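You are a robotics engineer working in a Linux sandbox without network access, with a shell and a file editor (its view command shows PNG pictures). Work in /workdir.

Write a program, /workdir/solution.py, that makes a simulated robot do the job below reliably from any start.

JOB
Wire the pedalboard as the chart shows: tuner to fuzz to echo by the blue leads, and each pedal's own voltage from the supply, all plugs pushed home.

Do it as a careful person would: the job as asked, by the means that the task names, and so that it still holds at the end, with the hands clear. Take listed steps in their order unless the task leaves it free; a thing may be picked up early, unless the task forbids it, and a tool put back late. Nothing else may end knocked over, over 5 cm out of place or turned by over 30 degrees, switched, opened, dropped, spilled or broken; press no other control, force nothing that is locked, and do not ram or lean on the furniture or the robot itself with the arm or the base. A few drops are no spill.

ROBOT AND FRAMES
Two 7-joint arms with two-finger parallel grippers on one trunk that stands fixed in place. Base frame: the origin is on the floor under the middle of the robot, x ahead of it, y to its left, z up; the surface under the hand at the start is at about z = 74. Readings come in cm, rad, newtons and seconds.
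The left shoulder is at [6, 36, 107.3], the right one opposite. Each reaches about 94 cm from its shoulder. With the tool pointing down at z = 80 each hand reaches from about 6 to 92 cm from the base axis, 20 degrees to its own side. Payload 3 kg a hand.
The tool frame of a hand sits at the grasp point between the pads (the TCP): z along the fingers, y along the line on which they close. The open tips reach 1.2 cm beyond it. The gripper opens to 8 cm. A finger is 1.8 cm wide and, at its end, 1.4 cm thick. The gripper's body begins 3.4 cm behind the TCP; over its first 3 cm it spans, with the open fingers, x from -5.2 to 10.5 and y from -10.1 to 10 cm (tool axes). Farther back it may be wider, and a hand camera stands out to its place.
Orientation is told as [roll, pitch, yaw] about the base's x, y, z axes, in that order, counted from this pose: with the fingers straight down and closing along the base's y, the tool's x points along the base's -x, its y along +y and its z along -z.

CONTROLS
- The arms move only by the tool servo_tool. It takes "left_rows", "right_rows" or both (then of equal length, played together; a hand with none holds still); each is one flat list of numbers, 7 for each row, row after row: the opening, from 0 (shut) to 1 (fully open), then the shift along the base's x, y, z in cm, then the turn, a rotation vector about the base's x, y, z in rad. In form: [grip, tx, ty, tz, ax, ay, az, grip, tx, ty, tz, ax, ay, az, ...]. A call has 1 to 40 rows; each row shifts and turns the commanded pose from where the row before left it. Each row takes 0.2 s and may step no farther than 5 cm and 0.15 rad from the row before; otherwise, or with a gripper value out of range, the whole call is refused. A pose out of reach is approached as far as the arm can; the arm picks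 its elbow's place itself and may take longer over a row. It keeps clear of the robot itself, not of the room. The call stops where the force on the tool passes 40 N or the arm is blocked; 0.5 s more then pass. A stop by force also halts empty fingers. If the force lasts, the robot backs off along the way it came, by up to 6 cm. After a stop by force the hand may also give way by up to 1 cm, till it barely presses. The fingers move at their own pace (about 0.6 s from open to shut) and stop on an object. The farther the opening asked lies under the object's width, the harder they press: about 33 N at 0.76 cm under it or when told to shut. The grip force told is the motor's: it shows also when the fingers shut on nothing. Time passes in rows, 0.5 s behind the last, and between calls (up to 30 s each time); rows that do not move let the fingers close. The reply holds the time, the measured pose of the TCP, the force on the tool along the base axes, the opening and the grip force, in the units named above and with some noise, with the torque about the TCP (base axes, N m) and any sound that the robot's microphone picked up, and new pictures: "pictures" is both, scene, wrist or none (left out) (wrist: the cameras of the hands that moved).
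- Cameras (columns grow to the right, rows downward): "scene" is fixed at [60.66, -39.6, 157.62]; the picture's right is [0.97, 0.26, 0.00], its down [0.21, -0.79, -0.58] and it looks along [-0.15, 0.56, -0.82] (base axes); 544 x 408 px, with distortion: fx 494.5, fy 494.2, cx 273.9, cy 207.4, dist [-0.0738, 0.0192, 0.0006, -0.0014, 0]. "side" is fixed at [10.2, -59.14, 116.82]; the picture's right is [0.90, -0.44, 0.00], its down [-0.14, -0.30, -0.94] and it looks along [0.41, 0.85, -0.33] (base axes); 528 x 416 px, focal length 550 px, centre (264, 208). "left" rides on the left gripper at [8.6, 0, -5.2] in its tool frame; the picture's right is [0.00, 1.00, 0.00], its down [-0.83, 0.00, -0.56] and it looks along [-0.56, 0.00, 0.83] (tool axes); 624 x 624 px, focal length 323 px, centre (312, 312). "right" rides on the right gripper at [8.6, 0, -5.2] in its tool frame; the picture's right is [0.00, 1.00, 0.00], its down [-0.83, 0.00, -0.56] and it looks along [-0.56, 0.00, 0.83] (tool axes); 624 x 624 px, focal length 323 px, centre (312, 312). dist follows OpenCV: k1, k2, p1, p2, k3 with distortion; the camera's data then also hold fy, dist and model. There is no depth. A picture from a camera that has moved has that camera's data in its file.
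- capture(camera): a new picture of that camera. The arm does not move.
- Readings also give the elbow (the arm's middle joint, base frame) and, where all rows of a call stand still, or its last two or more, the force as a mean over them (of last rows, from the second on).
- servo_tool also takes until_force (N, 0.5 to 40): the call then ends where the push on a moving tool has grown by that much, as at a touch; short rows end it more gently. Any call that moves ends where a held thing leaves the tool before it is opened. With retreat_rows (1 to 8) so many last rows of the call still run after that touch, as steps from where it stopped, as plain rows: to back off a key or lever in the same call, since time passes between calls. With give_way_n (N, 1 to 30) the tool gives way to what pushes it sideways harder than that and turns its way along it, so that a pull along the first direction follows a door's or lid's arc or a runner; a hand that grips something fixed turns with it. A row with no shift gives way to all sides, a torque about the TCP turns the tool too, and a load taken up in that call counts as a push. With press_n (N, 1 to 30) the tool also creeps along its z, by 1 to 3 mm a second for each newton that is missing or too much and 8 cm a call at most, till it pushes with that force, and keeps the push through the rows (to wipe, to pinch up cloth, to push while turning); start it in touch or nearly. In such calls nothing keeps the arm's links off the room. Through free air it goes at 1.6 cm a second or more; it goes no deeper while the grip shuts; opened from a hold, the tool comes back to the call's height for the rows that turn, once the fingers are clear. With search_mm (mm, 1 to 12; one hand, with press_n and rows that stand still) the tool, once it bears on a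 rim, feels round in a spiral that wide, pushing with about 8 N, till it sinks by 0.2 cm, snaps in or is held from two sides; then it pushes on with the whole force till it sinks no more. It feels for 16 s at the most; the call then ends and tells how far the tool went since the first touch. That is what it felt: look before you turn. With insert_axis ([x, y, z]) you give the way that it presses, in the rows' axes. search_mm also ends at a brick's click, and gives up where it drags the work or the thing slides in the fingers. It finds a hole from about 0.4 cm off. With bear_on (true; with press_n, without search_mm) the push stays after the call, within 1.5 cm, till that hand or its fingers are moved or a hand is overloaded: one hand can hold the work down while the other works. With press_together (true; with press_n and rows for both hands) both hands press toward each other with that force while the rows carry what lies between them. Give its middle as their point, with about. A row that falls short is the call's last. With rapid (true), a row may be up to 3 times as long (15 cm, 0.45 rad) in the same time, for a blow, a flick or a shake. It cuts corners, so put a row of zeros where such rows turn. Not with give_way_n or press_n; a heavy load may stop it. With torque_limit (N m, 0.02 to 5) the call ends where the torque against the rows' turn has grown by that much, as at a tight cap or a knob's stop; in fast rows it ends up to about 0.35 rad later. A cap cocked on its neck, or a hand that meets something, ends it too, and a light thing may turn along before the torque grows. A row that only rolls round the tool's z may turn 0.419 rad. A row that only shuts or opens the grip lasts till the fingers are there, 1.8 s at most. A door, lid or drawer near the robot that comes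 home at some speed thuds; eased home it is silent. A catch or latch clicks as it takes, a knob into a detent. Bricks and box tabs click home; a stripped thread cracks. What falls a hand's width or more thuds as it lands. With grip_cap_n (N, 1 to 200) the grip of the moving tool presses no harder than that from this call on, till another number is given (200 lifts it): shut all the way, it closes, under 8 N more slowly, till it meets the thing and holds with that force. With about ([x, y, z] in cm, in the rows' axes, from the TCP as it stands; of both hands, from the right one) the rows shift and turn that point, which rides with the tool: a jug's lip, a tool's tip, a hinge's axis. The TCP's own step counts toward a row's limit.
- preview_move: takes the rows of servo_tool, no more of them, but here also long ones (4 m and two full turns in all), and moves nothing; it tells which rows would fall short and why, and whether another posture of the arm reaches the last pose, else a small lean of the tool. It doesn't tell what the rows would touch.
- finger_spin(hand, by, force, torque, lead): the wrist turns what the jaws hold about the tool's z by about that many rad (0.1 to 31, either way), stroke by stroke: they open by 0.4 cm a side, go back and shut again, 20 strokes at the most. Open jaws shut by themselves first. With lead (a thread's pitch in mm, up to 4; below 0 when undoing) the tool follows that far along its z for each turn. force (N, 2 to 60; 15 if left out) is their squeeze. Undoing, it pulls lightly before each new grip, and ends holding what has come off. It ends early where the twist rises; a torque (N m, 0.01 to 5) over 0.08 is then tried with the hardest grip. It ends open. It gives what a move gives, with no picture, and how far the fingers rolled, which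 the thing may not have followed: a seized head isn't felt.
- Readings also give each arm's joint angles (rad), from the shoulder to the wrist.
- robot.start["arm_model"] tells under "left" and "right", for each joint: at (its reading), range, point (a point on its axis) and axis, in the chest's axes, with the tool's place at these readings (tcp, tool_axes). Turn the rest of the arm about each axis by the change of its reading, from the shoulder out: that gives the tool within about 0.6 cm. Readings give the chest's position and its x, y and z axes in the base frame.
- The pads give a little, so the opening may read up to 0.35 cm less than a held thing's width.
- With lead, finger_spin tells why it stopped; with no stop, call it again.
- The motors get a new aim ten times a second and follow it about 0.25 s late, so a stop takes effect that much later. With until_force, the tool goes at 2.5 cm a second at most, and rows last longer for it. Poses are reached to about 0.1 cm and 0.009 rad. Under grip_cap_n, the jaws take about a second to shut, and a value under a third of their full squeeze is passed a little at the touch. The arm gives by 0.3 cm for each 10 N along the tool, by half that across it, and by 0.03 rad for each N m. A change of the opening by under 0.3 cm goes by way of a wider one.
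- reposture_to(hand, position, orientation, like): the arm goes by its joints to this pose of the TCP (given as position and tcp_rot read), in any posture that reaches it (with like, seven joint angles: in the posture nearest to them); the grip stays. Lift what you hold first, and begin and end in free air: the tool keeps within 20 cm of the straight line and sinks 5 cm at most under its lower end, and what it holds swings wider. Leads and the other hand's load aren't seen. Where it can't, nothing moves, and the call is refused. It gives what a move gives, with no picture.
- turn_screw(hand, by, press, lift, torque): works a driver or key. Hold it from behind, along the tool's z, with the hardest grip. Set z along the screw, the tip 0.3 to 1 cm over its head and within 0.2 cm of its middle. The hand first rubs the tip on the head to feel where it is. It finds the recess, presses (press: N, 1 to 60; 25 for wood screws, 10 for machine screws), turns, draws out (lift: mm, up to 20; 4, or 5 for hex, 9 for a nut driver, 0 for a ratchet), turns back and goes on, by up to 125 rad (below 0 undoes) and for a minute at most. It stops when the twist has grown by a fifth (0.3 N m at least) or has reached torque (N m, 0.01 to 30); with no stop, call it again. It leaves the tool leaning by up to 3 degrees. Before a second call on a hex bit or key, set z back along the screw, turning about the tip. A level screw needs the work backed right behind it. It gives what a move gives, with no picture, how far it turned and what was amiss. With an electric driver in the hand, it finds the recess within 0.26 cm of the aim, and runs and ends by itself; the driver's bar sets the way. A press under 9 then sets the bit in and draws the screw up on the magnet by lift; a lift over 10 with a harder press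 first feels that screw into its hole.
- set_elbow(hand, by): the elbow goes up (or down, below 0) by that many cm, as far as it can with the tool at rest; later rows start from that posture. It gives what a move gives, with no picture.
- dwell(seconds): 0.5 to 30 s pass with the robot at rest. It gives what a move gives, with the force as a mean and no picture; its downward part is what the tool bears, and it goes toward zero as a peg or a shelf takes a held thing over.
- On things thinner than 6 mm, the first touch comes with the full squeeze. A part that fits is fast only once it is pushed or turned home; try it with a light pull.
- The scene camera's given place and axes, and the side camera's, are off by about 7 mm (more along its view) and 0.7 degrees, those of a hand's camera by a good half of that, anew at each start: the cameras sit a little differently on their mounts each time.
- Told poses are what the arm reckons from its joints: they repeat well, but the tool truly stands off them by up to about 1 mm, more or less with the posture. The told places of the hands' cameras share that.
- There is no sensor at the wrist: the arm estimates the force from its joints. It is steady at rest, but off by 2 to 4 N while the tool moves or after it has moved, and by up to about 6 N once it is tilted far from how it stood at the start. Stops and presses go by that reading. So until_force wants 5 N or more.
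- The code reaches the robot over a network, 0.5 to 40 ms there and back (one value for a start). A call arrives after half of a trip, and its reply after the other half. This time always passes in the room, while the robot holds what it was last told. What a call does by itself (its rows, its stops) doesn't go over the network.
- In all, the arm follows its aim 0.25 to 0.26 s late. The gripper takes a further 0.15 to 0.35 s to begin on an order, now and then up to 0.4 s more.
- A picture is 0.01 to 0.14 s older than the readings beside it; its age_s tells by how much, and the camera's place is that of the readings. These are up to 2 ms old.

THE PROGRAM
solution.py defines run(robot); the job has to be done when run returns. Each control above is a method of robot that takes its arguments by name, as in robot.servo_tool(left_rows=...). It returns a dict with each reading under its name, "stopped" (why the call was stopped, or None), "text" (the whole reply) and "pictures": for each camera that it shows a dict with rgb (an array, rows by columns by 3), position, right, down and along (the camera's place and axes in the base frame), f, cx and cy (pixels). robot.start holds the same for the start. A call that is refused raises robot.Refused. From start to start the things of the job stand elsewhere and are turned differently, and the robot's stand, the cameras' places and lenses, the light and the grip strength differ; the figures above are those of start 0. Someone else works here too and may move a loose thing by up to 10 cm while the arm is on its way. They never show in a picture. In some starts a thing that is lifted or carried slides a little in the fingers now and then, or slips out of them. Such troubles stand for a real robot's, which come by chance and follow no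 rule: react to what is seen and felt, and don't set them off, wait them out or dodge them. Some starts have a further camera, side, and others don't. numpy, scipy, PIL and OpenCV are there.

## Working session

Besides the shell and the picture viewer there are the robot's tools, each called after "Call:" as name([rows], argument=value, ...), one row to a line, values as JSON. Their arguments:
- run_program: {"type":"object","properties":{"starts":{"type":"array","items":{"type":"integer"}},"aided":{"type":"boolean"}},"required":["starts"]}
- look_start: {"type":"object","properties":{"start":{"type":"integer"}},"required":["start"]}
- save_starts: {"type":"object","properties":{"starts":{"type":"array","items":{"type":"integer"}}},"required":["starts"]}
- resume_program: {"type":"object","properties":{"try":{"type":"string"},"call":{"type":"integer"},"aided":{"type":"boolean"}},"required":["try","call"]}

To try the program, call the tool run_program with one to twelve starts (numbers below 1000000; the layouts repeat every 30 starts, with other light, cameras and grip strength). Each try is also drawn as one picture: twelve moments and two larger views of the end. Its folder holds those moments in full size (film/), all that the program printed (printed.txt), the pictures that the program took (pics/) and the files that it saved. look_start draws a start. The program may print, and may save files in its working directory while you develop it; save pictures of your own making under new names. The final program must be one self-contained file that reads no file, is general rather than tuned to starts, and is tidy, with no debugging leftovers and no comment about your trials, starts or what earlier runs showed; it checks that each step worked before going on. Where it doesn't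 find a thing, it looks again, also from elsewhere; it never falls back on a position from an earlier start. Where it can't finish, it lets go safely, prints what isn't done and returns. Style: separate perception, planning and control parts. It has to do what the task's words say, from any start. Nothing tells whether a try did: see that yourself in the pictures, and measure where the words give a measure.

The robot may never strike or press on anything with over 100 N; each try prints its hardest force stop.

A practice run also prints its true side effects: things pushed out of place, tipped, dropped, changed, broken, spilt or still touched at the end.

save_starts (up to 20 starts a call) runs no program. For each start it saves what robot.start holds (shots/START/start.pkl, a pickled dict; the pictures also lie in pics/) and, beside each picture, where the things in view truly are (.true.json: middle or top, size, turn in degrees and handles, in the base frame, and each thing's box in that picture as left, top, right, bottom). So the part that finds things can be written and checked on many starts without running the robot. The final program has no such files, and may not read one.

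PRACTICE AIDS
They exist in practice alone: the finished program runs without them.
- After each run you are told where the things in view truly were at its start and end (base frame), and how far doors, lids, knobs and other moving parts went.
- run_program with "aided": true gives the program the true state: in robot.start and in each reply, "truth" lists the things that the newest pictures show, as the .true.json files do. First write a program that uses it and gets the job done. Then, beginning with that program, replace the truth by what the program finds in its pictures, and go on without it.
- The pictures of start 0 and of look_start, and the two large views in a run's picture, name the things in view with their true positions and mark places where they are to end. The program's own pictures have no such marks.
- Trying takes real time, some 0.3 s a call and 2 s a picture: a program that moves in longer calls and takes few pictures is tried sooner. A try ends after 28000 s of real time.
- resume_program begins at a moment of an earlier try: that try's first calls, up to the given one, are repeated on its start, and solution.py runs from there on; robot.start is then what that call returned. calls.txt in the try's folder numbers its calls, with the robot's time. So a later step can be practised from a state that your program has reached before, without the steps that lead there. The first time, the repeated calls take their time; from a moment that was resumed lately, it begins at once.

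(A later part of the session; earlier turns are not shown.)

```bash
cd /workdir && cat src/a_facts.py src/c_table.py
```

```text
"""Wire the pedalboard: two blue patch leads and two black power leads.

Lengths are in cm and angles in rad, in the robot's base frame unless said otherwise.
"""
from collections import Counter
from dataclasses import dataclass, replace
from functools import cache, cached_property
from itertools import product

import cv2
import numpy as np
from scipy.optimize import least_squares
from scipy.spatial import cKDTree
from scipy.spatial.transform import Rotation

# ======================================================================================
# What is known beforehand: the chart and the sizes of the things and of the hand
# ======================================================================================

TABLE = 74.0
UP, STILL = np.array([0.0, 0.0, 1.0]), np.zeros(3)


@dataclass(frozen=True)
class Kind:
    """A type of lead. Places along the plug count from its middle toward its tip."""
    name: str
    boot: float           # where the cord enters the boot
    body: tuple           # rear and front end of the body
    tip: float
    radius: float         # of the body
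    shaft_radius: float
    cord_radius: float
    hold: float           # where the fingers take the body
    seated: float         # how far its middle stays outside the socket
    push: float           # the force that surely sends it home
    rests: float          # once the other plug is in, it lies so far from the board,
    drift: float          # so far beyond where the lead was let down,
    splay: float          # and turned so much for each cm between the two


PATCH = Kind("blue", -3.75, (-2.8, 0.7), 3.7, 0.7, 0.32, 0.275, -1.25, 0.55, 19.0, 11.0, 6.5, 0.07)
POWER = Kind("black", -2.28, (-1.27, 1.3), 2.2, 0.525, 0.275, 0.19, -0.45, 1.2, 15.0, 7.0, 1.3, 0.035)
CORD_LENGTH = 33.0


@dataclass(frozen=True)
class Socket:
    name: str
    kind: Kind
    side: float           # to the left of the board's middle


SOCKETS = {socket.name: socket for socket in (
    Socket("tuner in", PATCH, 19.2), Socket("tuner out", PATCH, 15.6),
    Socket("fuzz in", PATCH, 10.4), Socket("fuzz 9 V", POWER, 6.8), Socket("fuzz out", PATCH, 3.2),
    Socket("supply 18 V", POWER, -2.4), Socket("supply 9 V", POWER, -6.4),
    Socket("echo in", PATCH, -12.0), Socket("echo 18 V", POWER, -15.6), Socket("echo out", PATCH, -19.2))}

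# Each wire of the chart: its left and its right socket.
CHART = [(SOCKETS[left], SOCKETS[right]) for left, right in (
    ("fuzz out", "echo in"), ("fuzz 9 V", "supply 9 V"),
    ("supply 18 V", "echo 18 V"), ("tuner out", "fuzz in"))]

SOCKET_HEIGHT = TABLE + 3.95
PEDAL_BOTTOM, PEDAL_TOP, KNOB_TOP = TABLE + 2.5, TABLE + 6.5, TABLE + 8.2
PEDAL_HALF_WIDTH, PEDAL_DEPTH = 5.4, 10.7
FUZZ_SIDE, ECHO_SIDE = 6.8, -15.6
BOARD_HALF_WIDTH, BOARD_DEPTH = 22.2, 13.0

FINGER_REACH = 1.27       # beyond the TCP
FINGER_WIDTH, FINGER_THICKNESS = 1.8, 1.43
FULL_OPENING = 8.0


def heading(angle):
    return np.array([np.cos(angle), np.sin(angle), 0.0])


def wrap(angle):
    return (angle + np.pi) % (2 * np.pi) - np.pi


@dataclass(frozen=True, eq=False)
class Pose:
    """A pose of the TCP: fingers down, facing `yaw`, their tips leaning forward by `tilt`."""
    position: np.ndarray
    yaw: float
    tilt: float = 0.0

    @cached_property
    def axes(self):
        return Rotation.from_euler("yz", [-self.tilt, self.yaw]).as_matrix() * [-1, 1, -1]

    def shifted(self, shift):
        return replace(self, position=self.position + shift)

    def at_height(self, z):
        return self.shifted((z - self.position[2]) * UP)

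    def toward(self, other, share):
        return Pose(self.position + share * (other.position - self.position),
                    self.yaw + share * (other.yaw - self.yaw),
                    self.tilt + share * (other.tilt - self.tilt))


@dataclass(frozen=True, eq=False)
class Board:
    """The pedalboard: the middle of its row of sockets, and the way that plugs go in."""
    origin: np.ndarray
    yaw: float

    def point(self, side, out, z):
        """The place `side` to the left of the middle and `out` in front of the sockets."""
        side, out, z = (part[..., None] for part in np.broadcast_arrays(side, out, z))
        return (self.origin * [1, 1, 0] + side * heading(self.yaw + np.pi / 2)
                - out * heading(self.yaw) + z * UP)

    def local(self, points):
        """The side and out of these places."""
        offset = points - self.origin
        return offset @ heading(self.yaw + np.pi / 2), -offset @ heading(self.yaw)

    def mouth(self, socket):
        return self.point(socket.side, 0.0, self.origin[2])

    def moved(self, change):
        return Board(self.origin + change[:3], self.yaw + change[3])


class Trouble(Exception):
    """A step did not work; the message tells which."""
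# ======================================================================================
# Perception: the table and the leads on it
# ======================================================================================

@dataclass(frozen=True, eq=False)
class Grid:
    """Cells over the table: rows along x, columns along y."""
    corner: np.ndarray
    shape: tuple
    per_cm: float

    @classmethod
    def around(cls, points, margin, per_cm):
        low, high = points.min(0)[:2] - margin, points.max(0)[:2] + margin
        return cls(low, tuple(np.int32((high - low) * per_cm)), per_cm)

    def places(self, z):
        flat = np.moveaxis(np.indices(self.shape), 0, -1) / self.per_cm + self.corner
        return np.dstack([flat, np.full(self.shape, z)])

    def at(self, layer, points, outside=0):
        """The layer's values at these places."""
        row, column = (np.int32((points[..., k] - self.corner[k]) * self.per_cm + 0.5) for k in (0, 1))
        inside = (row >= 0) & (row < self.shape[0]) & (column >= 0) & (column < self.shape[1])
        return np.where(inside, layer[row * inside, column * inside], outside)

    def disc(self, radius):
        size = 2 * int(round(radius * self.per_cm)) + 1
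        return cv2.getStructuringElement(cv2.MORPH_ELLIPSE, (size, size))

    def distance_to(self, mask):
        return cv2.distanceTransform(np.uint8(~mask), cv2.DIST_L2, 5) / self.per_cm


def tint(rgb):
    """Blue and green over red, as logarithms: alike in light and in shade."""
    logs = np.log(np.float32(rgb) + 4)
    return logs[..., [2, 1]] - logs[..., :1]


class Ground:
    """What one view shows at the level of the table, as layers from 0 to 1 on a grid."""
    LEVEL = TABLE + 0.6

    def __init__(self, view, board, grid):
        self.view, self.grid, self.places = view, grid, grid.places(self.LEVEL)
        side, out = board.local(self.places)
        self.seen = view.shows(self.places) & ((out > 0.8) | (abs(side) > BOARD_HALF_WIDTH + 0.8))
        rgb = view.sample(view.rgb, self.places)
        middle = self.seen & (abs(side) < 30) & (out > 3) & (out < 17)
        wood = np.median(rgb[middle if middle.any() else self.seen], 0)
        rgb[~self.seen] = wood
        backdrop = cv2.medianBlur(rgb, 2 * int(2.2 * grid.per_cm) + 1)
        off_colour = (tint(backdrop) - tint(wood)) / [0.2, 0.08]
        self.wooden = (self.seen & (np.hypot(off_colour[..., 0], off_colour[..., 1]) < 1)
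                       & (backdrop[..., 0] > 0.42 * wood[0]))

        rgb = cv2.GaussianBlur(np.float32(rgb), (0, 0), 0.7)
        level = np.float32(backdrop[..., 1]) + 4
        self.blue = np.clip((rgb[..., 2] - rgb[..., 0]) / level / 0.4, 0, 1)
        self.black = np.clip((0.8 - rgb.max(-1) / (backdrop.max(-1) + 1.0)) / 0.45, 0, 1) * (1 - self.blue)
        self.grey = np.clip((tint(rgb) - tint(backdrop))[..., 0] / 0.22, 0, 1) * (1 - self.blue)
        self.solid = np.maximum.reduce([self.blue, self.grey, np.clip(2 * self.black - 0.8, 0, 1)])

    def cord(self, kind):
        return self.blue if kind is PATCH else self.black


class Room:
    """The table's front and left edge, and the other things that stand on it."""

    def __init__(self, views, board):
        self.grid = Grid.around(board.point([-48, 48, -48, 48], [-14, -14, 40, 40], 0), 0, 4)
        grounds = [Ground(view, board, self.grid) for view in views]
        seen, wooden = (np.any([getattr(ground, name) for ground in grounds], 0) for name in ("seen", "wooden"))
        places = self.grid.places(TABLE)
        x, y = places[:, 0, 0], places[0, :, 1]
        side, out = board.local(places)
        share = np.where(seen, wooden - 0.5, 0.0)
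        self.front = x[np.cumsum((share * (abs(side) < 20) * (out > 2)).sum(1)).argmin()]
        self.left = y[np.cumsum((share * (side > 0) * (out > 2))[x > self.front].sum(0)).argmax()]
        other = ~wooden & (self.to_edge(places) > 1.0) & (abs(side) > BOARD_HALF_WIDTH + np.where(out > 3, -3, 3))
        other &= seen | (side < 0)
        other = cv2.morphologyEx(np.uint8(other), cv2.MORPH_OPEN, self.grid.disc(1.5))
        self.tall = cv2.morphologyEx(other, cv2.MORPH_CLOSE, self.grid.disc(4.0)) > 0
        self.tall_distance = self.grid.distance_to(self.tall)

    def to_edge(self, points):
        return np.minimum(points[..., 0] - self.front, self.left - points[..., 1])

    def to_tall(self, points):
        return self.grid.at(self.tall_distance, points)


@dataclass(frozen=True, eq=False)
class Plug:
    """A plug that lies level."""
    kind: Kind
    middle: np.ndarray
    yaw: float
    quality: float = 1.0

    def point(self, along):
        return self.middle + np.asarray(along)[..., None] * heading(self.yaw)

    def gap(self, points):
        """How far these places lie outside the plug, as seen from above."""
        kind, offset = self.kind, points - self.middle
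        along, across = offset @ heading(self.yaw), abs(offset @ heading(self.yaw + np.pi / 2))
        return np.minimum(np.maximum.reduce([across - kind.radius, kind.body[0] - along, along - kind.body[1]]),
                          np.maximum.reduce([across - kind.shaft_radius, kind.boot - along, along - kind.tip]))

    def overlaps(self, other):
        return self.gap(other.middle) < 0.3

    def same_as(self, other, within=1.5):
        return (self.kind is other.kind and np.linalg.norm((self.middle - other.middle)[:2]) < within
                and abs(wrap(self.yaw - other.yaw)) < 0.5)


def strip(start, end, offsets):
    return np.array(list(product(np.arange(start, end + 0.01, 0.2), offsets)))


# How a plug looks from above: a layer, its weight, and the places (along, across) to average it over.
LOOKS = {
    PATCH: [("blue", 0.2, strip(-4.9, -3.7, [0])), ("blue", 0.3, strip(-3.35, -2.95, [-0.3, 0, 0.3])),
            ("grey", 0.3, strip(-2.4, 0.4, [-0.55, 0, 0.55])), ("grey", 0.2, strip(1.0, 3.4, [-0.15, 0.15])),
            ("blue", -0.3, strip(-2.5, -1.7, [-0.3, 0.3])), ("solid", -0.3, strip(-2.4, 0.4, [-1.05, 1.05])),
            ("solid", -0.3, strip(1.3, 3.5, [-0.7, 0.7]))],
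    POWER: [("black", 0.2, strip(-3.6, -1.4, [0])), ("black", 0.45, strip(-1.1, 1.1, [-0.38, 0, 0.38])),
            ("grey", 0.25, strip(-1.1, 1.1, [-0.4, 0.4])), ("grey", 0.1, strip(1.5, 1.9, [0])),
            ("black", -0.3, strip(-1.1, 1.1, [-0.9, 0.9])), ("black", -0.3, strip(-3.5, -2.3, [-0.55, 0.55])),
            ("black", -0.45, strip(1.8, 3.2, [-0.3, 0, 0.3]))],
}
LIKELY_PLUG, CLEAR_PLUG = 0.58, 0.72
MOST_FLAWS = 12.0


def plug_quality(ground, kind, middles, yaws):
    """How well plugs at these middles (n, 2) and yaws (n) match the picture."""
    ahead = np.stack([np.cos(yaws), np.sin(yaws)], -1)[:, None]
    left = ahead[..., ::-1] * [-1, 1]
    return sum(weight * ground.grid.at(getattr(ground, layer), middles[:, None] + places[:, :1] * ahead
                                       + places[:, 1:] * left).mean(-1)
               for layer, weight, places in LOOKS[kind])


def refine_plug(ground, kind, middle, yaw):
    near = np.r_[middle[:2], yaw] + list(product(*[np.arange(-0.3, 0.31, 0.1)] * 2, np.arange(-0.1, 0.11, 0.025)))
    quality = plug_quality(ground, kind, near[:, :2], near[:, 2])
    x, y, yaw = near[quality > quality.max() - 0.02].mean(0)
    return Plug(kind, np.array([x, y, TABLE + kind.radius]), wrap(yaw), quality.max())


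def find_plugs(ground, room, kind, least):
    """What looks like a plug of this kind on the table, the clearest first; both ways round where in doubt."""
    anchor = -3.15 if kind is PATCH else 0.0
    thick = cv2.blur(ground.cord(kind), (7, 7)) > 0.72
    seeds = ground.places[::2, ::2, :2][thick[::2, ::2]]
    seeds = seeds[(room.to_edge(seeds) > -1.0) & (room.to_tall(seeds) > 0.5)]
    yaws = np.tile(np.radians(np.arange(0, 360, 10)), len(seeds))
    anchors = np.repeat(seeds, 36, 0)
    middles = anchors - anchor * np.c_[np.cos(yaws), np.sin(yaws)]
    quality = plug_quality(ground, kind, middles, yaws)
    found = []
    while len(quality) and quality.max() > least - 0.12:
        best = quality.argmax()
        found.append(refine_plug(ground, kind, middles[best], yaws[best]))
        quality[(found[-1].gap(np.c_[anchors, 0 * yaws]) < 0.3) | (np.hypot(*(anchors - anchors[best]).T) < 0.3)] = -1
    found.sort(key=lambda plug: -plug.quality)
    plugs = []
    for k, plug in enumerate(found[:8]):
        if plug.quality > least and not any(better.overlaps(plug) for better in found[:k]):
            flipped = refine_plug(ground, kind, plug.middle, plug.yaw + np.pi)
            plugs += [plug, flipped] if kind is POWER and flipped.quality > plug.quality - 0.16 else [plug]
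    return plugs


def follow_cord(ground, plug, ends):
    """Follow the cord from a plug, to each of the plugs `ends`.

    Returns for each of them, and last for an open end, the best way's flaws and its places.
    """
    step, turns, width = 0.6, np.linspace(-0.39, 0.39, 13), 250
    along_cord = cv2.GaussianBlur(ground.cord(plug.kind), (0, 0), 0.08 * ground.grid.per_cm)
    support = np.maximum.reduce([np.minimum(1.15 * along_cord, 1), 0.65 * ground.blue, 0.45 * ~ground.seen])
    ways = plug.point([[plug.kind.boot]])[..., :2]
    angles, bends, flaws = np.array([plug.yaw + np.pi]), np.zeros(1), np.zeros(1)
    found = [(np.inf, None)] * (len(ends) + 1)
    for length in np.arange(step, CORD_LENGTH + 5, step):
        parent, turn = np.repeat(np.arange(len(ways)), len(turns)), np.tile(turns, len(ways))
        angles = angles[parent] + turn
        heads = ways[parent, -1] + step * np.c_[np.cos(angles), np.sin(angles)]
        flaws = (flaws[parent] + step * (1 - ground.grid.at(support, heads, 0.45))
                 + 2.0 * (turn - bends[parent]) ** 2 + 0.7 * turn ** 2)
        order = flaws.argsort()
        cells = np.int64(np.c_[heads[order] / 0.2, angles[order] / 0.15]) @ [1 << 32, 1 << 16, 1]
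        keep = order[np.sort(np.unique(cells, return_index=True)[1])[:width]]
        ways = np.concatenate([ways[parent[keep]], heads[keep, None]], 1)
        angles, bends, flaws = angles[keep], turn[keep], flaws[keep]
        if length < CORD_LENGTH:
            found[-1] = (flaws[0], ways[0])
        for k, end in enumerate(ends):
            total = (flaws + 2 * np.hypot(*(ways[:, -1] - end.point(end.kind.boot)[:2]).T)
                     + 4 * (1 - np.cos(angles - end.yaw)) + max(abs(length - CORD_LENGTH) - 2, 0))
            found[k] = min(found[k], (total.min(), ways[total.argmin()]), key=lambda way: way[0])
    return found


@dataclass(frozen=True, eq=False)
class Lead:
    """A lead as seen: its loose plugs, and its cord from the first of them on."""
    plugs: tuple
    cord: np.ndarray

    @property
    def kind(self):
        return self.plugs[0].kind

    @cached_property
    def turning(self):
        steps = np.diff(self.cord, axis=0)
        return wrap(np.diff(np.arctan2(steps[:, 1], steps[:, 0]))).sum()

    def bend(self, plug):
        """1 if the cord bends round to the left of this plug, else -1."""
        return 1 if (self.turning < 0) == (plug is self.plugs[0]) else -1

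    @cached_property
    def spine(self):
        """Places close together along its middle line."""
        plugs = [plug.point(np.arange(self.kind.boot, self.kind.body[1], 0.15))[:, :2] for plug in self.plugs]
        return np.concatenate([*np.linspace(self.cord[:-1], self.cord[1:], 4, endpoint=False), *plugs, self.cord[-1:]])

    @cached_property
    def tree(self):
        return cKDTree(self.spine)

    def gap(self, points):
        """How far these places lie outside the lead, as seen from above."""
        points = np.insert(points[..., :2], 2, 0.0, axis=-1)
        return np.minimum.reduce([self.tree.query(points[..., :2])[0] - self.kind.cord_radius,
                                  *(plug.gap(points) for plug in self.plugs)])


def seated_plug(board, socket):
    """A plug that is home in this socket."""
    return Plug(socket.kind, board.point(socket.side, socket.kind.seated, board.origin[2]), board.yaw)


def find_loose_leads(ground, plugs):
    """Pair plugs of one kind by their cords. A plug without a partner stands for a lead if it or its cord is clear."""
    ways = {plug: follow_cord(ground, plug, plugs) for plug in plugs}
    links = sorted(((ways[first][k], first, second) for first in plugs for k, second in enumerate(plugs)
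                    if not first.overlaps(second)),
                   key=lambda link: link[0][0] - 10 * (link[1].quality + link[2].quality))
    leads, left = [], list(plugs)
    for (flaws, cord), first, second in links:
        lenience = 2.0 if min(first.quality, second.quality) > CLEAR_PLUG + 0.08 else 1.0
        if flaws < lenience * MOST_FLAWS and first in left and second in left:
            leads.append(Lead((first, second), cord))
            left = [plug for plug in left if not (first.overlaps(plug) or second.overlaps(plug))]
    for plug in left:
        flaws, cord = ways[plug][-1]
        known = any(np.median(lead.gap(cord)) < 0.3 or lead.plugs[0].overlaps(plug) for lead in leads)
        if not known and (plug.quality > CLEAR_PLUG or flaws < MOST_FLAWS / 2):
            leads.append(Lead((plug,), cord))
    return leads


def find_other_end(ground, plugs, seated, strangers):
    """The lead that hangs on the plug `seated`, or None if its loose plug is not among `plugs`.

    `strangers` are the plugs of the other loose lead of this kind as last seen; None if there is no such lead.
    """
    kind = seated.kind
    boot = ground.view.cast(seated.point(kind.boot), ground.LEVEL)
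    anchor = replace(seated, middle=boot - kind.boot * heading(seated.yaw))
    ways = {plug: follow_cord(ground, plug, plugs + [anchor]) for plug in plugs}

    def doubt(own):
        rest = [ways[first][k][0] for first in plugs for k, second in enumerate(plugs)
                if not first.overlaps(second) and not (own and (own.overlaps(first) or own.overlaps(second)))]
        other_lead = 0.0 if strangers is None else min(rest + [MOST_FLAWS])
        if own is None:
            return other_lead + MOST_FLAWS + (3.0 if strangers is None else -3.0)
        nearest = min([np.linalg.norm(own.middle - plug.middle) for plug in strangers or []], default=np.inf)
        return (other_lead + min(ways[own][-2][0], MOST_FLAWS) + np.interp(nearest, [1.0, 4.0], [8.0, 0.0])
                + 25 * max(CLEAR_PLUG - own.quality, 0) - own.quality - 5.0 * (other_lead < MOST_FLAWS / 2 and strangers is not None))

    plug = min([*plugs, None], key=doubt)
    return plug and Lead((plug,), ways[plug][-2][1])


def lies_under(ground, lead, other):
    """Whether `other`, a lead of the other colour, lies on `lead` somewhere."""
    blue, black = (lead, other) if lead.kind is PATCH else (other, lead)
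    crossing = black.spine[blue.gap(black.spine) < -0.1]
    hidden = ground.grid.at(cv2.dilate(ground.black, np.ones((3, 3))), crossing) < 0.5
    return len(crossing) > 1 and (hidden.mean() > 0.15 if lead is black else hidden.mean() < 0.3)
```

```bash
cd /workdir && cat src/f_grasp.py src/g_arm.py src/d_outline.py src/e_kinematics.py
```

```text
# ======================================================================================
# Planning: room for the hand, and grasps
# ======================================================================================

FAIR_GRASP = 3.0               # the highest cost of a grasp that is worth trying
TALL_TOP = TABLE + 11.0
WALL_ROOM = 6.5                # the hand may reach so far past the table's left edge
LOOP_LENGTH = 17.5             # the cord of a finished wire reaches so far out


def box_points(xs, ys, z):
    return np.array(list(product(xs, ys, [z])))


HAND_UNDERSIDE = np.concatenate([
    box_points([-2.1, 0.0, 2.1], np.linspace(-10.1, 10.1, 15), -3.45),
    box_points([-5.2, -3.7], [-1.6, 1.6], -4.5),
    box_points([4.0, 6.5, 8.5, 10.5], [-2.6, 0.0, 2.6], -3.3)])


def finger_points(inner, outer):
    """Places on the ends of both fingers, in the tool's axes, between these distances from the TCP."""
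    across = np.linspace(inner, outer, 7)
    return box_points(np.linspace(-0.5, 0.5, 7) * FINGER_WIDTH, np.r_[-across, across], FINGER_REACH)


def outside_loop(wire, side, out):
    """How far these places lie outside the loop that a wire's cord makes; below zero inside it."""
    left, right = wire
    half = np.interp(out, [6.0, 15.0, LOOP_LENGTH], [(left.side - right.side) / 2, 3.5, 1.0])
    beside = abs(side - (left.side + right.side) / 2) - half
    return np.where(out > LOOP_LENGTH, np.hypot(np.maximum(beside, 0), out - LOOP_LENGTH),
                    np.maximum(beside, out - LOOP_LENGTH))


@dataclass(frozen=True, eq=False)
class Scene:
    """What is known of the table at one moment."""
    board: Board
    room: Room
    ground: Ground
    plugs: list
    filled: frozenset

    @property
    def wires(self):
        """The wires that are begun or finished."""
        return frozenset(wire for wire in CHART if self.filled.intersection(wire))

    def plugs_of(self, kind):
        return [plug for plug in self.plugs if plug.kind is kind]

    def clearance(self, pose, opening):
        """How far the hand stays from the board, the plugs in it, the wall and other things."""
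        fingers = finger_points(opening / 2, opening / 2 + FINGER_THICKNESS)
        points = pose.position + np.r_[HAND_UNDERSIDE, fingers] @ pose.axes.T
        side, out = self.board.local(points)
        boxes = [(0.0, 21.3, 0.2, PEDAL_TOP), (0.0, 21.0, -2.2, KNOB_TOP), (0.0, BOARD_HALF_WIDTH, 0.7, PEDAL_BOTTOM)]
        boxes += [(socket.side, socket.kind.radius, socket.kind.seated - socket.kind.boot,
                   SOCKET_HEIGHT + socket.kind.radius - 0.3) for socket in self.filled]
        gaps = [np.maximum.reduce([abs(side - middle) - half, out - front, -BOARD_DEPTH - out, points[:, 2] - top])
                for middle, half, front, top in boxes]
        gaps += [np.maximum(self.room.to_tall(points) - 0.3, points[:, 2] - TALL_TOP),
                 self.room.left + WALL_ROOM - points[:, 1]]
        return np.min(gaps)

    def clutter(self, points):
        """How surely something lies on the table at these places."""
        return self.ground.grid.at(self.ground.solid, points)

    def raised_cords(self, points, own):
        """The cost of reaching down at these places, where cords slope from plugged plugs to the table."""
        side, out = self.board.local(points)
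        near = np.any([abs(side - socket.side) < 1.5 + 0.3 * out for socket in self.filled], 0) & (out < 15.0)
        if not near.any():
            return 0.0
        rise = np.interp(out, [5.0, 15.0], [3.3, 0.0]) * [[0.75], [1.1]]
        seen = self.ground.view.cast(points * [1, 1, 0] + (Ground.LEVEL + rise)[..., None] * UP, Ground.LEVEL)
        cords = self.clutter(seen) * (own.gap(seen) > 0.2 if own else 1)
        return (near * cords.max(0) * np.interp(out, [9.0, 14.0], [16.0, 4.0])).mean()


@dataclass(frozen=True, eq=False)
class Grasp:
    pose: Pose
    opening: float
    width: float          # of what the fingers shut on
    cost: float


def grasps_at(scene, place, direction, radius, own=None):
    """Ways to take a round thing that runs along `direction`. Fingers at a slant turn it as they shut."""
    neighbours = [plug for plug in scene.plugs if not (own and own.overlaps(plug))
                  and plug.gap(place) < 6.0 and plug.quality > LIKELY_PLUG + 0.05]
    slimness = np.interp(radius, [0.5, 0.7], [1.0, 0.45])
    grasps = []
    for slant, tilt in product(np.radians(np.arange(-50, 51, 10)), (0.0, 0.14, 0.26)):
        height = TABLE + 0.08 + FINGER_REACH * np.cos(tilt) + FINGER_WIDTH / 2 * np.sin(tilt)
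        centred = Pose(place, wrap(direction + slant), tilt).at_height(height)
        centred = centred.shifted(-(height - TABLE - radius) * np.tan(tilt) * heading(centred.yaw))
        tight = FINGER_WIDTH * np.tan(abs(slant)) + 2 * radius / np.cos(slant)
        clearance = scene.clearance(centred, tight + 1.3)
        if clearance < 0.35 or abs(centred.yaw) > 2.9:
            continue
        options = []
        for left, right in ((0.65, 0.65), (0.3, 0.3), (0.1, 0.65), (0.65, 0.1)):
            pose, opening = centred.shifted((left - right) / 2 * centred.axes[:, 1]), tight + left + right
            under, between = (pose.position + finger_points(*span) @ pose.axes.T for span in (
                (opening / 2, opening / 2 + FINGER_THICKNESS), (0.0, opening / 2)))
            between = between[abs((between - place) @ heading(direction + np.pi / 2)) > radius + 0.25]
            gap = min([plug.gap(np.r_[under, between]).min() for plug in neighbours], default=1.0)
            cost = (1.3 * slant ** 2 + 2.5 * tilt + 0.6 * max(1.2 - clearance, 0) + 1.2 * (0.65 - min(left, right))
                    + slimness * 7.0 * scene.clutter(under).mean() + 4.5 * scene.clutter(between).mean()
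                    + scene.raised_cords(np.r_[under, between], own) + np.interp(gap, [-0.3, 0.1, 0.4], [4.0, 0.7, 0.0]))
            options.append(Grasp(pose, opening, 2 * radius, cost))
        grasps.append(min(options, key=lambda grasp: grasp.cost))
    return grasps


def best_first(grasps):
    return sorted(grasps, key=lambda grasp: grasp.cost)


def plug_grasps(scene, plug):
    """Ways to take a plug by its body with its tip ahead, the best first."""
    kind = plug.kind
    shifts = (0.0, -0.6, 0.35) if kind is PATCH else (0.0, -0.3)
    return best_first(replace(grasp, cost=grasp.cost + 0.5 * abs(shift) + max(shift, 0)) for shift in shifts
                      for grasp in grasps_at(scene, plug.point(kind.hold + shift), plug.yaw, kind.radius, plug))


def lead_grasps(scene, lead):
    """Ways to take a lead anywhere: for each place along it, the best few."""
    kind = lead.kind
    places = [(plug.point(np.mean(kind.body)), plug.yaw, kind.radius, plug) for plug in lead.plugs]
    if kind is PATCH:
        places += [(plug.point(kind.tip - 1.0), plug.yaw, kind.shaft_radius, plug) for plug in lead.plugs]
    for before, place, after in zip(lead.cord[1::4], lead.cord[2::4], lead.cord[3::4]):
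        if scene.ground.grid.at(scene.ground.cord(kind), place) > 0.6 and scene.room.to_edge(place) > 1.5:
            places.append((np.r_[place, TABLE], np.arctan2(*(after - before)[::-1]), kind.cord_radius, None))
    for place, direction, radius, own in places:
        grasps = [replace(grasp, cost=grasp.cost + 0.5 * (own is None)) for turn in (0.0, np.pi)
                  for grasp in best_first(grasps_at(scene, place, direction + turn, radius, own))[:3]]
        yield place, [grasp for grasp in best_first(grasps) if grasp.cost < FAIR_GRASP + 1.0]


def socket_grasp(plug, tilt):
    """The way to take a plug that sticks in a socket."""
    kind = plug.kind
    pose = Pose(plug.point(kind.hold) + (FINGER_REACH - kind.radius) * UP, plug.yaw, tilt)
    return Grasp(pose, 2 * kind.radius + 0.9, 2 * kind.radius, 3.0 * tilt)
# ======================================================================================
# Control: one arm
# ======================================================================================

class Arm:
    """Moves one hand. Both arms share `readings`, the robot's newest reply, and the `sounds` heard lately."""
    ROW_TIME, MOST_ROWS = 0.2, 40

    def __init__(self, robot, side, readings, sounds):
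        self.robot, self.side, self.readings, self.sounds = robot, side, readings, sounds
        self.kinematics = Kinematics(readings["arm_model"][side], np.array(readings["chest position"]),
                                     readings["chest axes"])
        self.asked_opening = FULL_OPENING
        self.mount, self.calibrated = np.zeros(6), False

    def read(self, name):
        return np.array(self.readings[f"{self.side}_{name}"], float)

    @property
    def pose(self):
        _, pitch, yaw = self.read("tcp_rot")
        return Pose(self.read("position"), yaw, -pitch)

    @property
    def opening(self):
        return float(self.read("opening"))

    def note(self, reply):
        self.readings.update(reply)
        self.sounds.update(sound for sound in ("snap", "pop") if sound in str(reply.get("heard", "")))

    def look(self):
        self.note(self.robot.capture(camera=self.side))
        return View(self.readings["pictures"][self.side], self.mount, self.opening)

    def send(self, steps, **options):
        """Run rows of shift and turn; returns why they were stopped, or None."""
        rows = [float(value) for step in steps for value in (self.asked_opening / FULL_OPENING, *step)]
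        self.note(self.robot.servo_tool(**{f"{self.side}_rows": rows}, **options))
        return self.readings["stopped"]

    def try_move(self, *poses, speed=22.0, turn_rate=0.7, eased=False, **options):
        """Go through these poses; returns why the arm was stopped, or None."""
        start, steps = self.pose, []
        position = start.position
        axes = Rotation.from_euler("xyz", self.read("tcp_rot")).as_matrix() * [-1, 1, -1]
        for end in poses:
            for pose in glide(start, end, speed * self.ROW_TIME, turn_rate * self.ROW_TIME, eased):
                steps.append([*(pose.position - position), *Rotation.from_matrix(pose.axes @ axes.T).as_rotvec()])
                position, axes = pose.position, pose.axes
            start = end
        for first in range(0, len(steps), self.MOST_ROWS):
            if self.send(steps[first:first + self.MOST_ROWS], **options):
                break
        return self.readings["stopped"]

    def move(self, *poses, **options):
        stopped = self.try_move(*poses, **options)
        if stopped or np.linalg.norm(self.pose.position - poses[-1].position) > 1.0:
            raise Trouble(f"the {self.side} hand did not get there: {stopped or 'out of reach'}")

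    def set_opening(self, opening):
        self.asked_opening = opening
        self.send([[0.0] * 6])

    def posture_for(self, poses):
        return self.kinematics.posture_for(self.read("joint angles"), self.pose, poses)

    def reaches(self, *poses):
        return self.posture_for(poses) is not None

    def prepare(self, *poses):
        """In free air, swing the elbow to where it suits all of these poses."""
        joints = self.posture_for(poses)
        if joints is None:
            raise Trouble(f"the {self.side} arm has no posture for this move")
        if abs(joints - self.read("joint angles")).max() > 0.01:
            self.note(self.robot.reposture_to(
                hand=self.side, position=self.read("position").tolist(),
                orientation=self.read("tcp_rot").tolist(), like=joints.tolist()))

    def travel(self, pose, speed=22.0):
        self.prepare(pose)
        self.move(pose, speed=speed)

    def park(self):
        """Go up and aside, out of the other arm's way."""
        self.asked_opening = FULL_OPENING
        self.travel(Pose(np.array([42.0, 32.0 * self.kinematics.outward, TABLE + 37.0]), 0.0))
# ======================================================================================
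# Perception: a plug's exact place, from its outline
# ======================================================================================

def outline_of(*curves):
    """Short strokes along curves on a plug, each given by its two ends and its count of strokes.

    A place on a plug is (along, radius, round); round is 0 toward the eye and 1 or -1 at the sides.
    """
    strokes = [np.array(start) + np.outer([share - 0.01, share + 0.01], np.subtract(end, start))
               for start, end, count in curves for share in (np.arange(count) + 0.5) / count]
    return np.concatenate([strokes, np.multiply(strokes, [1, 1, -1])])


def flank(rear, rear_radius, front, front_radius, count):
    return (rear, rear_radius, 1), (front, front_radius, 1), count


def rim(along, radius, count, start=0.0, end=0.9):
    return (along, radius, start), (along, radius, end), count


OUTLINES = {
    PATCH: outline_of(flank(-3.75, 0.335, -2.8, 0.545, 8), flank(1.9, 0.32, 3.5, 0.32, 6),
                      rim(-3.75, 0.335, 2), rim(-3.75, 0.335, 2, start=1.0, end=1.4), rim(-2.8, 0.545, 7, end=1.05),
                      rim(-2.72, 0.7, 3, start=0.6, end=1.3), rim(0.63, 0.7, 5, start=0.2), rim(3.55, 0.32, 4)),
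    POWER: outline_of(flank(-2.28, 0.278, -1.27, 0.375, 6), flank(-1.2, 0.525, 1.2, 0.525, 4),
                      rim(-1.22, 0.525, 5, start=1.0, end=1.5), rim(-1.22, 0.525, 2),
                      rim(-2.28, 0.278, 2, start=1.05, end=1.5), rim(1.25, 0.525, 6), rim(2.08, 0.265, 3)),
}


def edge_map(rgb):
    """For each pixel the squares and the product of its slopes, scaled by the strongest edge nearby."""
    smooth = cv2.GaussianBlur(np.sqrt(np.float32(rgb) + 2), (0, 0), 0.9)
    across, down = (cv2.Sobel(smooth, -1, *order, scale=1 / 8) for order in ((1, 0), (0, 1)))
    tensor = np.dstack([(across * across).sum(-1), (across * down).sum(-1), (down * down).sum(-1)])
    return tensor / (cv2.dilate(tensor[..., 0] + tensor[..., 2], np.ones((5, 5))) + 0.04)[..., None]


def outline_match(view, edges, kind, middles, axes):
    """How well the edges run along the outlines of plugs with these middles and axes."""
    toward = view.position - middles
    toward -= (toward * axes).sum(-1, keepdims=True) * axes
    distance = np.linalg.norm(toward, axis=-1)[:, None, None]
    frames = np.stack([axes, toward / distance[:, 0], np.cross(axes, toward) / distance[:, 0]], 1)
    along, radius, round_ = np.moveaxis(OUTLINES[kind], -1, 0)
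    angle = round_ * np.arccos(np.minimum(radius / distance, 1))
    local = np.stack(np.broadcast_arrays(along, radius * np.cos(angle), radius * np.sin(angle)), -1)
    pixels = view.project(middles[:, None, None] + local @ frames[:, None])
    x, y = np.moveaxis(pixels[:, :, 1] - pixels[:, :, 0], -1, 0)
    xx, xy, yy = np.moveaxis(cv2.remap(edges, np.float32(pixels[:, :, 0]), None, cv2.INTER_LINEAR), -1, 0)
    crossing = (xx * y * y - 2 * xy * x * y + yy * x * x) / (x * x + y * y + 1e-12)
    return (1.4 * crossing - 0.4 * (xx + yy)).mean(-1)


def fit_outline(view, kind, middle, axis, moves):
    """Fit a plug that may be off by about each of these moves: a shift of its middle and a change of its axis.

    Many guesses climb side by side while the edges sharpen. Returns the middle, the axis and how well it shows.
    """
    moves = np.reshape(moves, (-1, 6))
    edges, random = edge_map(view.rgb), np.random.default_rng(0)
    tries = random.normal(size=(1, 9 ** len(moves), len(moves)))
    for blur, keep in ((2.0, 200), (1.6, 150), (1.3, 100), (1.0, 60), (0.8, 30), (0.6, 15), (0.5, 6), (0.5, 1)):
        middles, axes = np.split(np.r_[middle, axis] + tries.reshape(-1, len(moves)) @ moves, 2, axis=1)
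        axes = axes / np.linalg.norm(axes, axis=1, keepdims=True)
        match = outline_match(view, cv2.GaussianBlur(edges, (0, 0), blur), kind, middles, axes)
        score = match.reshape(tries.shape[:2]) - 0.004 * (tries ** 2).sum(-1)
        best = score.argmax(0) * tries.shape[1] + np.arange(tries.shape[1])
        best = best[np.argsort(-score.ravel()[best])[:keep]]
        elite = tries.reshape(-1, len(moves))[best]
        count = max(12, 1200 // keep)
        first, second = elite[random.integers(len(elite), size=(2, count, len(elite)))]
        steps = blur * (0.12 * random.normal(size=(count, len(elite), 1)) * (first - second)
                        + 0.06 * random.normal(size=first.shape))
        tries = np.r_[elite[None], elite + steps]
    return middles[best[0]], axes[best[0]], match[best[0]]


@dataclass(frozen=True, eq=False)
class Hold:
    """How a plug sits in the hand: its middle in the tool's axes, and the hand's tilt that levels it."""
    kind: Kind
    middle: np.ndarray
    tilt: float

    @classmethod
    def of(cls, plug, pose):
        """What comes of shutting the fingers on this plug at this pose."""
        ahead = (plug.middle - pose.position) @ heading(plug.yaw)
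        offset = ahead * heading(pose.yaw) + (plug.middle - pose.position) * UP
        return cls(plug.kind, offset @ pose.axes, pose.tilt)

    def pose_for(self, plug):
        """The hand's pose that brings the held plug to the place of `plug`."""
        pose = Pose(plug.middle, plug.yaw, self.tilt)
        return pose.shifted(-pose.axes @ self.middle)


def measure_hold(view, pose, expected):
    """How the plug sits in the hand at `pose`, and how well it shows."""
    ahead, left, up = Rotation.from_euler("yz", [expected.tilt - pose.tilt, pose.yaw]).as_matrix().T
    pivot = 0.1 * np.outer([-expected.middle[0], 1.0], up)
    middle, axis, match = fit_outline(view, expected.kind, pose.position + pose.axes @ expected.middle + 0.05 * up, ahead,
                                      [(0.9 * ahead, STILL), (0.12 * up, STILL), (0.07 * left, STILL), pivot])
    return Hold(expected.kind, (middle - pose.position) @ pose.axes, pose.tilt - np.arcsin(axis[2])), match


def seat_gap(views, board, socket, expected=0.0):
    """How far the plug in a socket stands out beyond its seat; infinite if these views show no plug there."""
    ahead, seat = heading(board.yaw), seated_plug(board, socket).middle
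    fits = [fit_outline(view, socket.kind, seat - min(expected, 1.5) * ahead, ahead,
                        [(0.3 * socket.kind.tip * ahead, STILL), (0.06 * np.cross(UP, ahead), STILL)])
            for view in views]
    gaps = [(seat - middle) @ ahead for middle, _, match in fits if match > 0.24]
    return np.median(gaps) if gaps else np.inf
# ======================================================================================
# Planning: the arm's posture
# ======================================================================================

def glide(start, end, step, turn, eased=False):
    """Poses from `start` to `end`, at most `step` and `turn` apart."""
    count = max(np.linalg.norm(end.position - start.position) / step,
                np.hypot(end.yaw - start.yaw, end.tilt - start.tilt) / turn)
    count = max(1, int(np.ceil(count * (1.5 if eased else 1))))
    shares = np.arange(1, count + 1) / count
    return [start.toward(end, share) for share in (shares ** 2 * (3 - 2 * shares) if eased else shares)]


class Kinematics:
    """Foresees an arm's postures, to keep its joints in range and its elbow within the shoulder's width."""
    ELBOW_OUT = 2.0
    LONGEST = 70.5        # from shoulder to wrist

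    def __init__(self, model, chest, chest_axes):
        frame = np.array(chest_axes).T
        self.rest, self.limits = np.array(model["at"]), np.array(model["range"])
        self.axes = np.array(model["axis"]) @ frame.T
        self.axes /= np.linalg.norm(self.axes, axis=1, keepdims=True)
        self.points = np.array(model["point"]) @ frame.T + chest
        self.tcp = frame @ model["tcp"] + chest
        self.tool = frame @ np.array(model["tool_axes"]).T
        self.shoulder = self.points[1] * [1, 1, 0] + chest[2] * UP
        self.wrist = (self.points[4] - self.tcp) @ self.tool
        self.outward = np.sign(self.shoulder[1])

    def forward(self, joints):
        """The TCP, the tool's axes, the Jacobian and a point on each joint's axis."""
        rotation, shift, axes, points = np.eye(3), np.zeros(3), [], []
        turns = Rotation.from_rotvec(self.axes * (joints - self.rest)[:, None]).as_matrix()
        for axis, point, turn in zip(self.axes, self.points, turns):
            axes.append(rotation @ axis)
            points.append(rotation @ point + shift)
            shift, rotation = shift + rotation @ (point - turn @ point), rotation @ turn
        tcp, axes, points = rotation @ self.tcp + shift, np.array(axes), np.array(points)
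        return tcp, rotation @ self.tool, np.r_[np.cross(axes, tcp - points).T, axes.T], points

    def settle(self, joints, pose):
        """The nearest joint angles for a nearby pose."""
        target = pose.axes
        for _ in range(2):
            tcp, axes, jacobian, _ = self.forward(joints)
            error = np.r_[pose.position - tcp, Rotation.from_matrix(target @ axes.T).as_rotvec()]
            joints = joints + np.linalg.lstsq(jacobian, error, rcond=None)[0]
        return joints

    def too_far(self, pose):
        """Whether the wrist, which stands off the tool's axis, is out of reach whichever way it stands."""
        shoulder = (self.shoulder - pose.position) @ pose.axes
        return np.hypot(np.hypot(*shoulder[:2]) - np.hypot(*self.wrist[:2]), shoulder[2] - self.wrist[2]) > self.LONGEST

    def follows(self, joints, start, poses):
        """Whether the arm gets through these poses from this posture."""
        for end in poses:
            for pose in glide(start, end, 8.0, 0.4):
                joints = self.settle(joints, pose)
                tcp, _, _, points = self.forward(joints)
                if ((joints < self.limits[:, 0] + 0.04).any() or (joints > self.limits[:, 1] - 0.04).any()
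                        or np.linalg.norm(tcp - pose.position) > 0.3
                        or np.linalg.norm(points[4] - self.shoulder) > self.LONGEST
                        or (points[3, 1] - self.shoulder[1]) * self.outward > self.ELBOW_OUT):
                    return False
            start = end
        return True

    def swung(self, joints, pose, sense):
        """The posture with the elbow a little farther in (sense 1) or out (-1)."""
        idle = 0.25 * np.linalg.svd(self.forward(joints)[2])[2][-1]
        return min((self.settle(joints + way * idle, pose) for way in (1, -1)),
                   key=lambda option: sense * self.outward * self.forward(option)[3][3, 1])

    def posture_for(self, joints, start, poses):
        """The posture at `start`, as near the present one as may be, that gets through the poses."""
        if any(self.too_far(pose) for pose in poses):
            return None
        if self.follows(joints, start, poses):
            return joints
        options = {1: joints, -1: joints}
        for _, sense in product(range(6), (1, -1)):
            options[sense] = self.swung(options[sense], start, sense)
            if self.follows(options[sense], start, poses):
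                return options[sense]
        return None
```

```bash
cd /workdir && cat t13.py firsts.py tr.py v.py rp.py tmp/sub.py
```

```text
from firsts import *
from rp import say,sayg,state,survey_scene
import time,io,contextlib
from multiprocessing import Pool
def tell(b,g,p):
    at='%.0f,%.0f '%b.local(g.pose.position)+'c%.1f'%g.cost
    if isinstance(p,Haul): return 'HAUL w%.1f '%g.width+at+' by %.0f,%.0f'%b.local(b.origin+p.shift)
    return '%s %s>%s land %.0f%s'%(p.plug.kind.name,at,p.socket.name if p.socket else 'LAY',p.landing.side,' lean' if p.landing.lean else '')
def seq(o,b,wired,leads,lays):
    txt=[]
    while True:
        opts=[]
        for lead in leads:
            others=leads-{lead}; wires=[w for w in CHART if w not in wired and w[0].kind is lead.kind]; lift=o.lift_cost(lead,wired,others)
            for plug,spot in zip(lead.plugs,o.spot_costs(lead,wired,others)):
                spot=min(spot,HARDEST); at='(%.0f,%.0f)'%b.local(plug.middle)
                for w in wires:
                    la=o.landings(w,lead.bend(plug),wired,others)[0][0]
                    opts.append((lift+spot+la+o.remainder(wired|{w},others,lays),'%s%+d%s[%.1f %.1f %.1f]'%('BCDA'[CHART.index(w)],lead.bend(plug),at,spot,lift,la),wired|{w},others,lays))
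                if wires and lays and lead in o.leads:
                    for laid,side in o.slots.items():
                        if laid.kind is lead.kind and not any(o.touches(laid,x) for x in others) and not any(o.trap_cost(laid,w)>1 for w in wired):
                            opts.append((lift+spot+LAY_COST+o.remainder(wired,others|{laid},lays-1),'lay%s>%.0f[%.1f %.1f]'%(at,side,spot,lift),wired,others|{laid},lays-1))
        if not opts: return ' '.join(txt)
        _,t,wired,leads,lays=min(opts,key=lambda x:x[0]); txt.append(t)
def plan(job,scs):
    b=job.board; sights=[]
    for sc in scs:
        leads=job.loose_leads(sc); sights.append((sum(len(l.plugs)==2 for l in leads),sc,leads))
        if sights[-1][0]>=len(job.open_wires()): break
    _,sc,leads=max(sights,key=lambda s:s[0]); t=time.time()
    o=Outlook(sc,leads,job.memory); opts=list(o.moves(False)); c=job.choose(opts); t2=time.time()
    cost=c and [x[0]+x[1].cost for x in opts if x[1] is c[1] and x[2] is c[2]][0]
    out='%s %s %.0fs | '%(''.join(l.kind.name[2]+str(len(l.plugs)) for l in leads),c and '%s %.1f %s'%(c[0].side[0],cost,tell(b,*c[1:])),t2-t)
    if not c or isinstance(c[2],Haul): return out+seq(o,b,sc.wires,o.leads,2)
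    others=o.leads-{l for l in leads if c[2].plug in l.plugs}
    if c[2].socket: return out+seq(o,b,sc.wires|{w for w in CHART if c[2].socket in w},others,2)
    return out+seq(o,b,sc.wires,others|{l for l,s in o.slots.items() if s==c[2].landing.side and l.kind is c[2].plug.kind},1)
def one(a):
    if ':' in a:
        run,t=a.split(':'); job,e=state(run,float(t)); return a+' '+plan(job,[survey_scene(job,e)])
    job=first(int(a)); return a+' '+plan(job,job.surveys())
if __name__=='__main__':
    with Pool(2) as p:
        for line in p.imap(one,sys.argv[1:] or [str(n) for n in sorted(FIRSTS)]): print(line,flush=True)
from t12 import *
from ev import events
import pickle,os
def _make():
    out={}
    for run in RUNS:
        b,m,V,T,s=dataset(run); out[int(run.split('start')[1])]=((b.origin,b.yaw),[(v.picture,m,v.opening) for v in (V['survey'][1],V['survey'][0],V['survey'][2])],{k:v for k,v in s.items() if k!='pictures'})
    for n in (11,14,15,19,21,23,25,26,29):
        b,E,R=events('018_start%d'%n); m=[k for a,k,r in R if a=='note:end'][0]['mounts'][0]
        out[n]=((b.origin,b.yaw),[(e['view'].picture,m,e['opening']) for e in E[-3:]],{k:v for k,v in R[0][2].items() if k!='pictures'})
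    pickle.dump(out,open('/workdir/tmp/firsts.pkl','wb'))
if not os.path.exists('/workdir/tmp/firsts.pkl'): _make()
FIRSTS=pickle.load(open('/workdir/tmp/firsts.pkl','rb'))
def first(n):
    b,V,s=FIRSTS[n]; b=Board(*b); V=[View(*v) for v in V]; job=Job(Fake(s)); job.board=b; job.room=Room(V,b)
    setpose(job,job.right,Pose(np.array([42,-32,111.]),0.)); setpose(job,job.left,Pose(b.point(0,12,101),b.yaw,-0.15))
    def surveys():
        for v in V: yield job.scene(v,b.point([-38,38],[[0],[30]],0),1.0)
    job.surveys=surveys
    return job
import sys
from ev import *
# tr.py run lo hi : trace of calls in board coordinates
np.set_printoptions(legacy='1.25',precision=2,suppress=True,linewidth=200)
b,E,R=events(sys.argv[1]); lo,hi=map(float,sys.argv[2:4]); t=0; c='left'
for n,k,r in R[1:]:
    if n.startswith('note:'):
        if lo<=t<=hi: print('   #',n[5:100])
        continue
    t=r.get('t',t)
    if not lo<=t<=hi: continue
    if n=='capture': print('%.1f look'%t); continue
    if 'refused' in r: print('refused',r); continue
    c='right' if 'right_rows' in k or k.get('hand')=='right' else 'left'
    p=np.array(r[c+'_position']); rot=r[c+'_tcp_rot']; F=np.array(r[c+'_force']); 
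    print('%.1f'%t,n[:5],c[0],'s%.1f d%.2f z%.2f yaw%.2f tilt%.2f'%(*b.local(p),p[2],rot[2]-b.yaw,-rot[1]),'op%.2f g%.0f'%(r[c+'_opening'],r[c+'_finger_force']),'F',np.round([F@heading(b.yaw),F@heading(b.yaw+1.5708),F[2]]).astype(int),
      {a[:6]:v for a,v in k.items() if a in('until_force','search_mm')} or '',(r['stopped'] or '')[:70],'SNAP' if 'snap' in r['text'] else '',[l for l in r['text'].split('\n') if 'heard' in l and 'snap' not in l] or '')
import sys
from ev import *
# v.py run:t1,t2,.. [run:...] ; nearest captures, turned so that the board is on top
ims=[]; scale=0.7; cols=4
for arg in sys.argv[1:]:
    if '=' in arg: exec(arg); continue
    run,ts=arg.split(':'); b,E,R=events(run)
    sel=[]
    for t in ts.split(','):
        if '-' in t: lo,hi=map(float,t.split('-')); sel+=[e for e in E if lo<=e['t']<=hi]
        else: sel.append(min(E,key=lambda e:abs(e['t']-float(t))))
    for e in sel:
        im=np.uint8(255*(e['view'].rgb/255)**0.8)
        for n,k,r in R[e['i']+1:e['i']+6]:   # where the fingers went next
            if n=='capture': break
            if n=='servo_tool' and 'until_force' in k and r[e['cam']+'_position'][2]<78:
                c=e['cam']; _,p,y=r[c+'_tcp_rot']; P=Pose(np.array(r[c+'_position']),y,-p); o=r[c+'_opening']
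                for sg in(1,-1):
                    q=P.position+np.array([[x,sg*(o/2+w),1.27] for x,w in((-.9,0),(.9,0),(.9,1.43),(-.9,1.43))])@P.axes.T
                    cv2.polylines(im,[np.int32(e['view'].project(q))],True,(0,255,0),1)
                break
        im=np.ascontiguousarray(im[::-1,::-1]); cv2.putText(im,'%s t%.0f'%(run[-7:],e['t']),(5,20),0,0.7,(255,255,0),2); ims.append(im)
sheet(ims,cols,'tmp/a.png',scale)
from ev import *
np.set_printoptions(legacy='1.25',precision=2,suppress=True,linewidth=200)
class Fake:
    Refused=KeyError
    def __init__(s,st): s.start=st
_cache={}
def state(run,t):
    """a Job as it stood at the capture nearest t, and that capture"""
    if run not in _cache:
        b,E,R=events(run); _cache[run]=(b,E,R,Room([e['view'] for e in E[:3]],b))
    b,E,R,room=_cache[run]; e=min(E,key=lambda e:abs(e['t']-t))
    job=Job(Fake(R[0][2])); job.board=b; job.room=room; target=None
    for n,k,r in R[1:e['i']+1]:
        if n.startswith('note:Taking') and 'better' not in n: target=[s for s in SOCKETS.values() if ' to '+s.name+' with' in n][0]
        if n.startswith('note:Laying'): target=[s for s in SOCKETS.values() if ' in '+s.name+' again' in n][0]; job.filled.discard(target)
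        if n.startswith('note:  push True'): job.filled.add(target)
        if n.startswith('note:') and 'filled' in k and not n.startswith(('note:  push True','note:Laying')): job.filled={SOCKETS[x] for x in k['filled']}
        if r: job.readings.update({a:v for a,v in r.items() if a!='pictures'})
    job.target=target
    return job,e
def survey_scene(job,e): return job.scene(e['view'],job.board.point([-38,38],[[0],[30]],0),1.0)
def near_scene(job,e): return job.scene(e['view'],e['pose'].position-5*heading(e['pose'].yaw),9.0,least=0.5)
def say(b,p): return '%s s%.1f d%.1f y%.2f q%.2f'%(p.kind.name,*b.local(p.middle),wrap(p.yaw-b.yaw),p.quality)
def sayg(b,g): return 'y%.2f t%.2f o%.1f c%.1f'%(wrap(g.pose.yaw-b.yaw),g.pose.tilt,g.opening,g.cost)
if __name__=='__main__':
    import sys
    for arg in sys.argv[1:]:
        run,ts=arg.split(':')
        for t in ts.split(','):
            job,e=state(run,float(t)); b=job.board
            sc=survey_scene(job,e) if e['pose'].position[2]>95 else near_scene(job,e)
            print(run,t,[s.name for s in job.filled])
            for p in sc.plugs: print('  ',say(b,p),[sayg(b,g) for g in plug_grasps(sc,p)[:3]])
def sub(path,old,new,count=1):
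    path='/workdir/src/'+path
    s=open(path).read(); assert old in s,(path,old); open(path,'w').write(s.replace(old,new,count))
def between(path,start,end,new):
    path='/workdir/src/'+path
    s=open(path).read(); i=s.index(start); j=s.index(end,i) if end else len(s); open(path,'w').write(s[:i]+new+s[j:])
```

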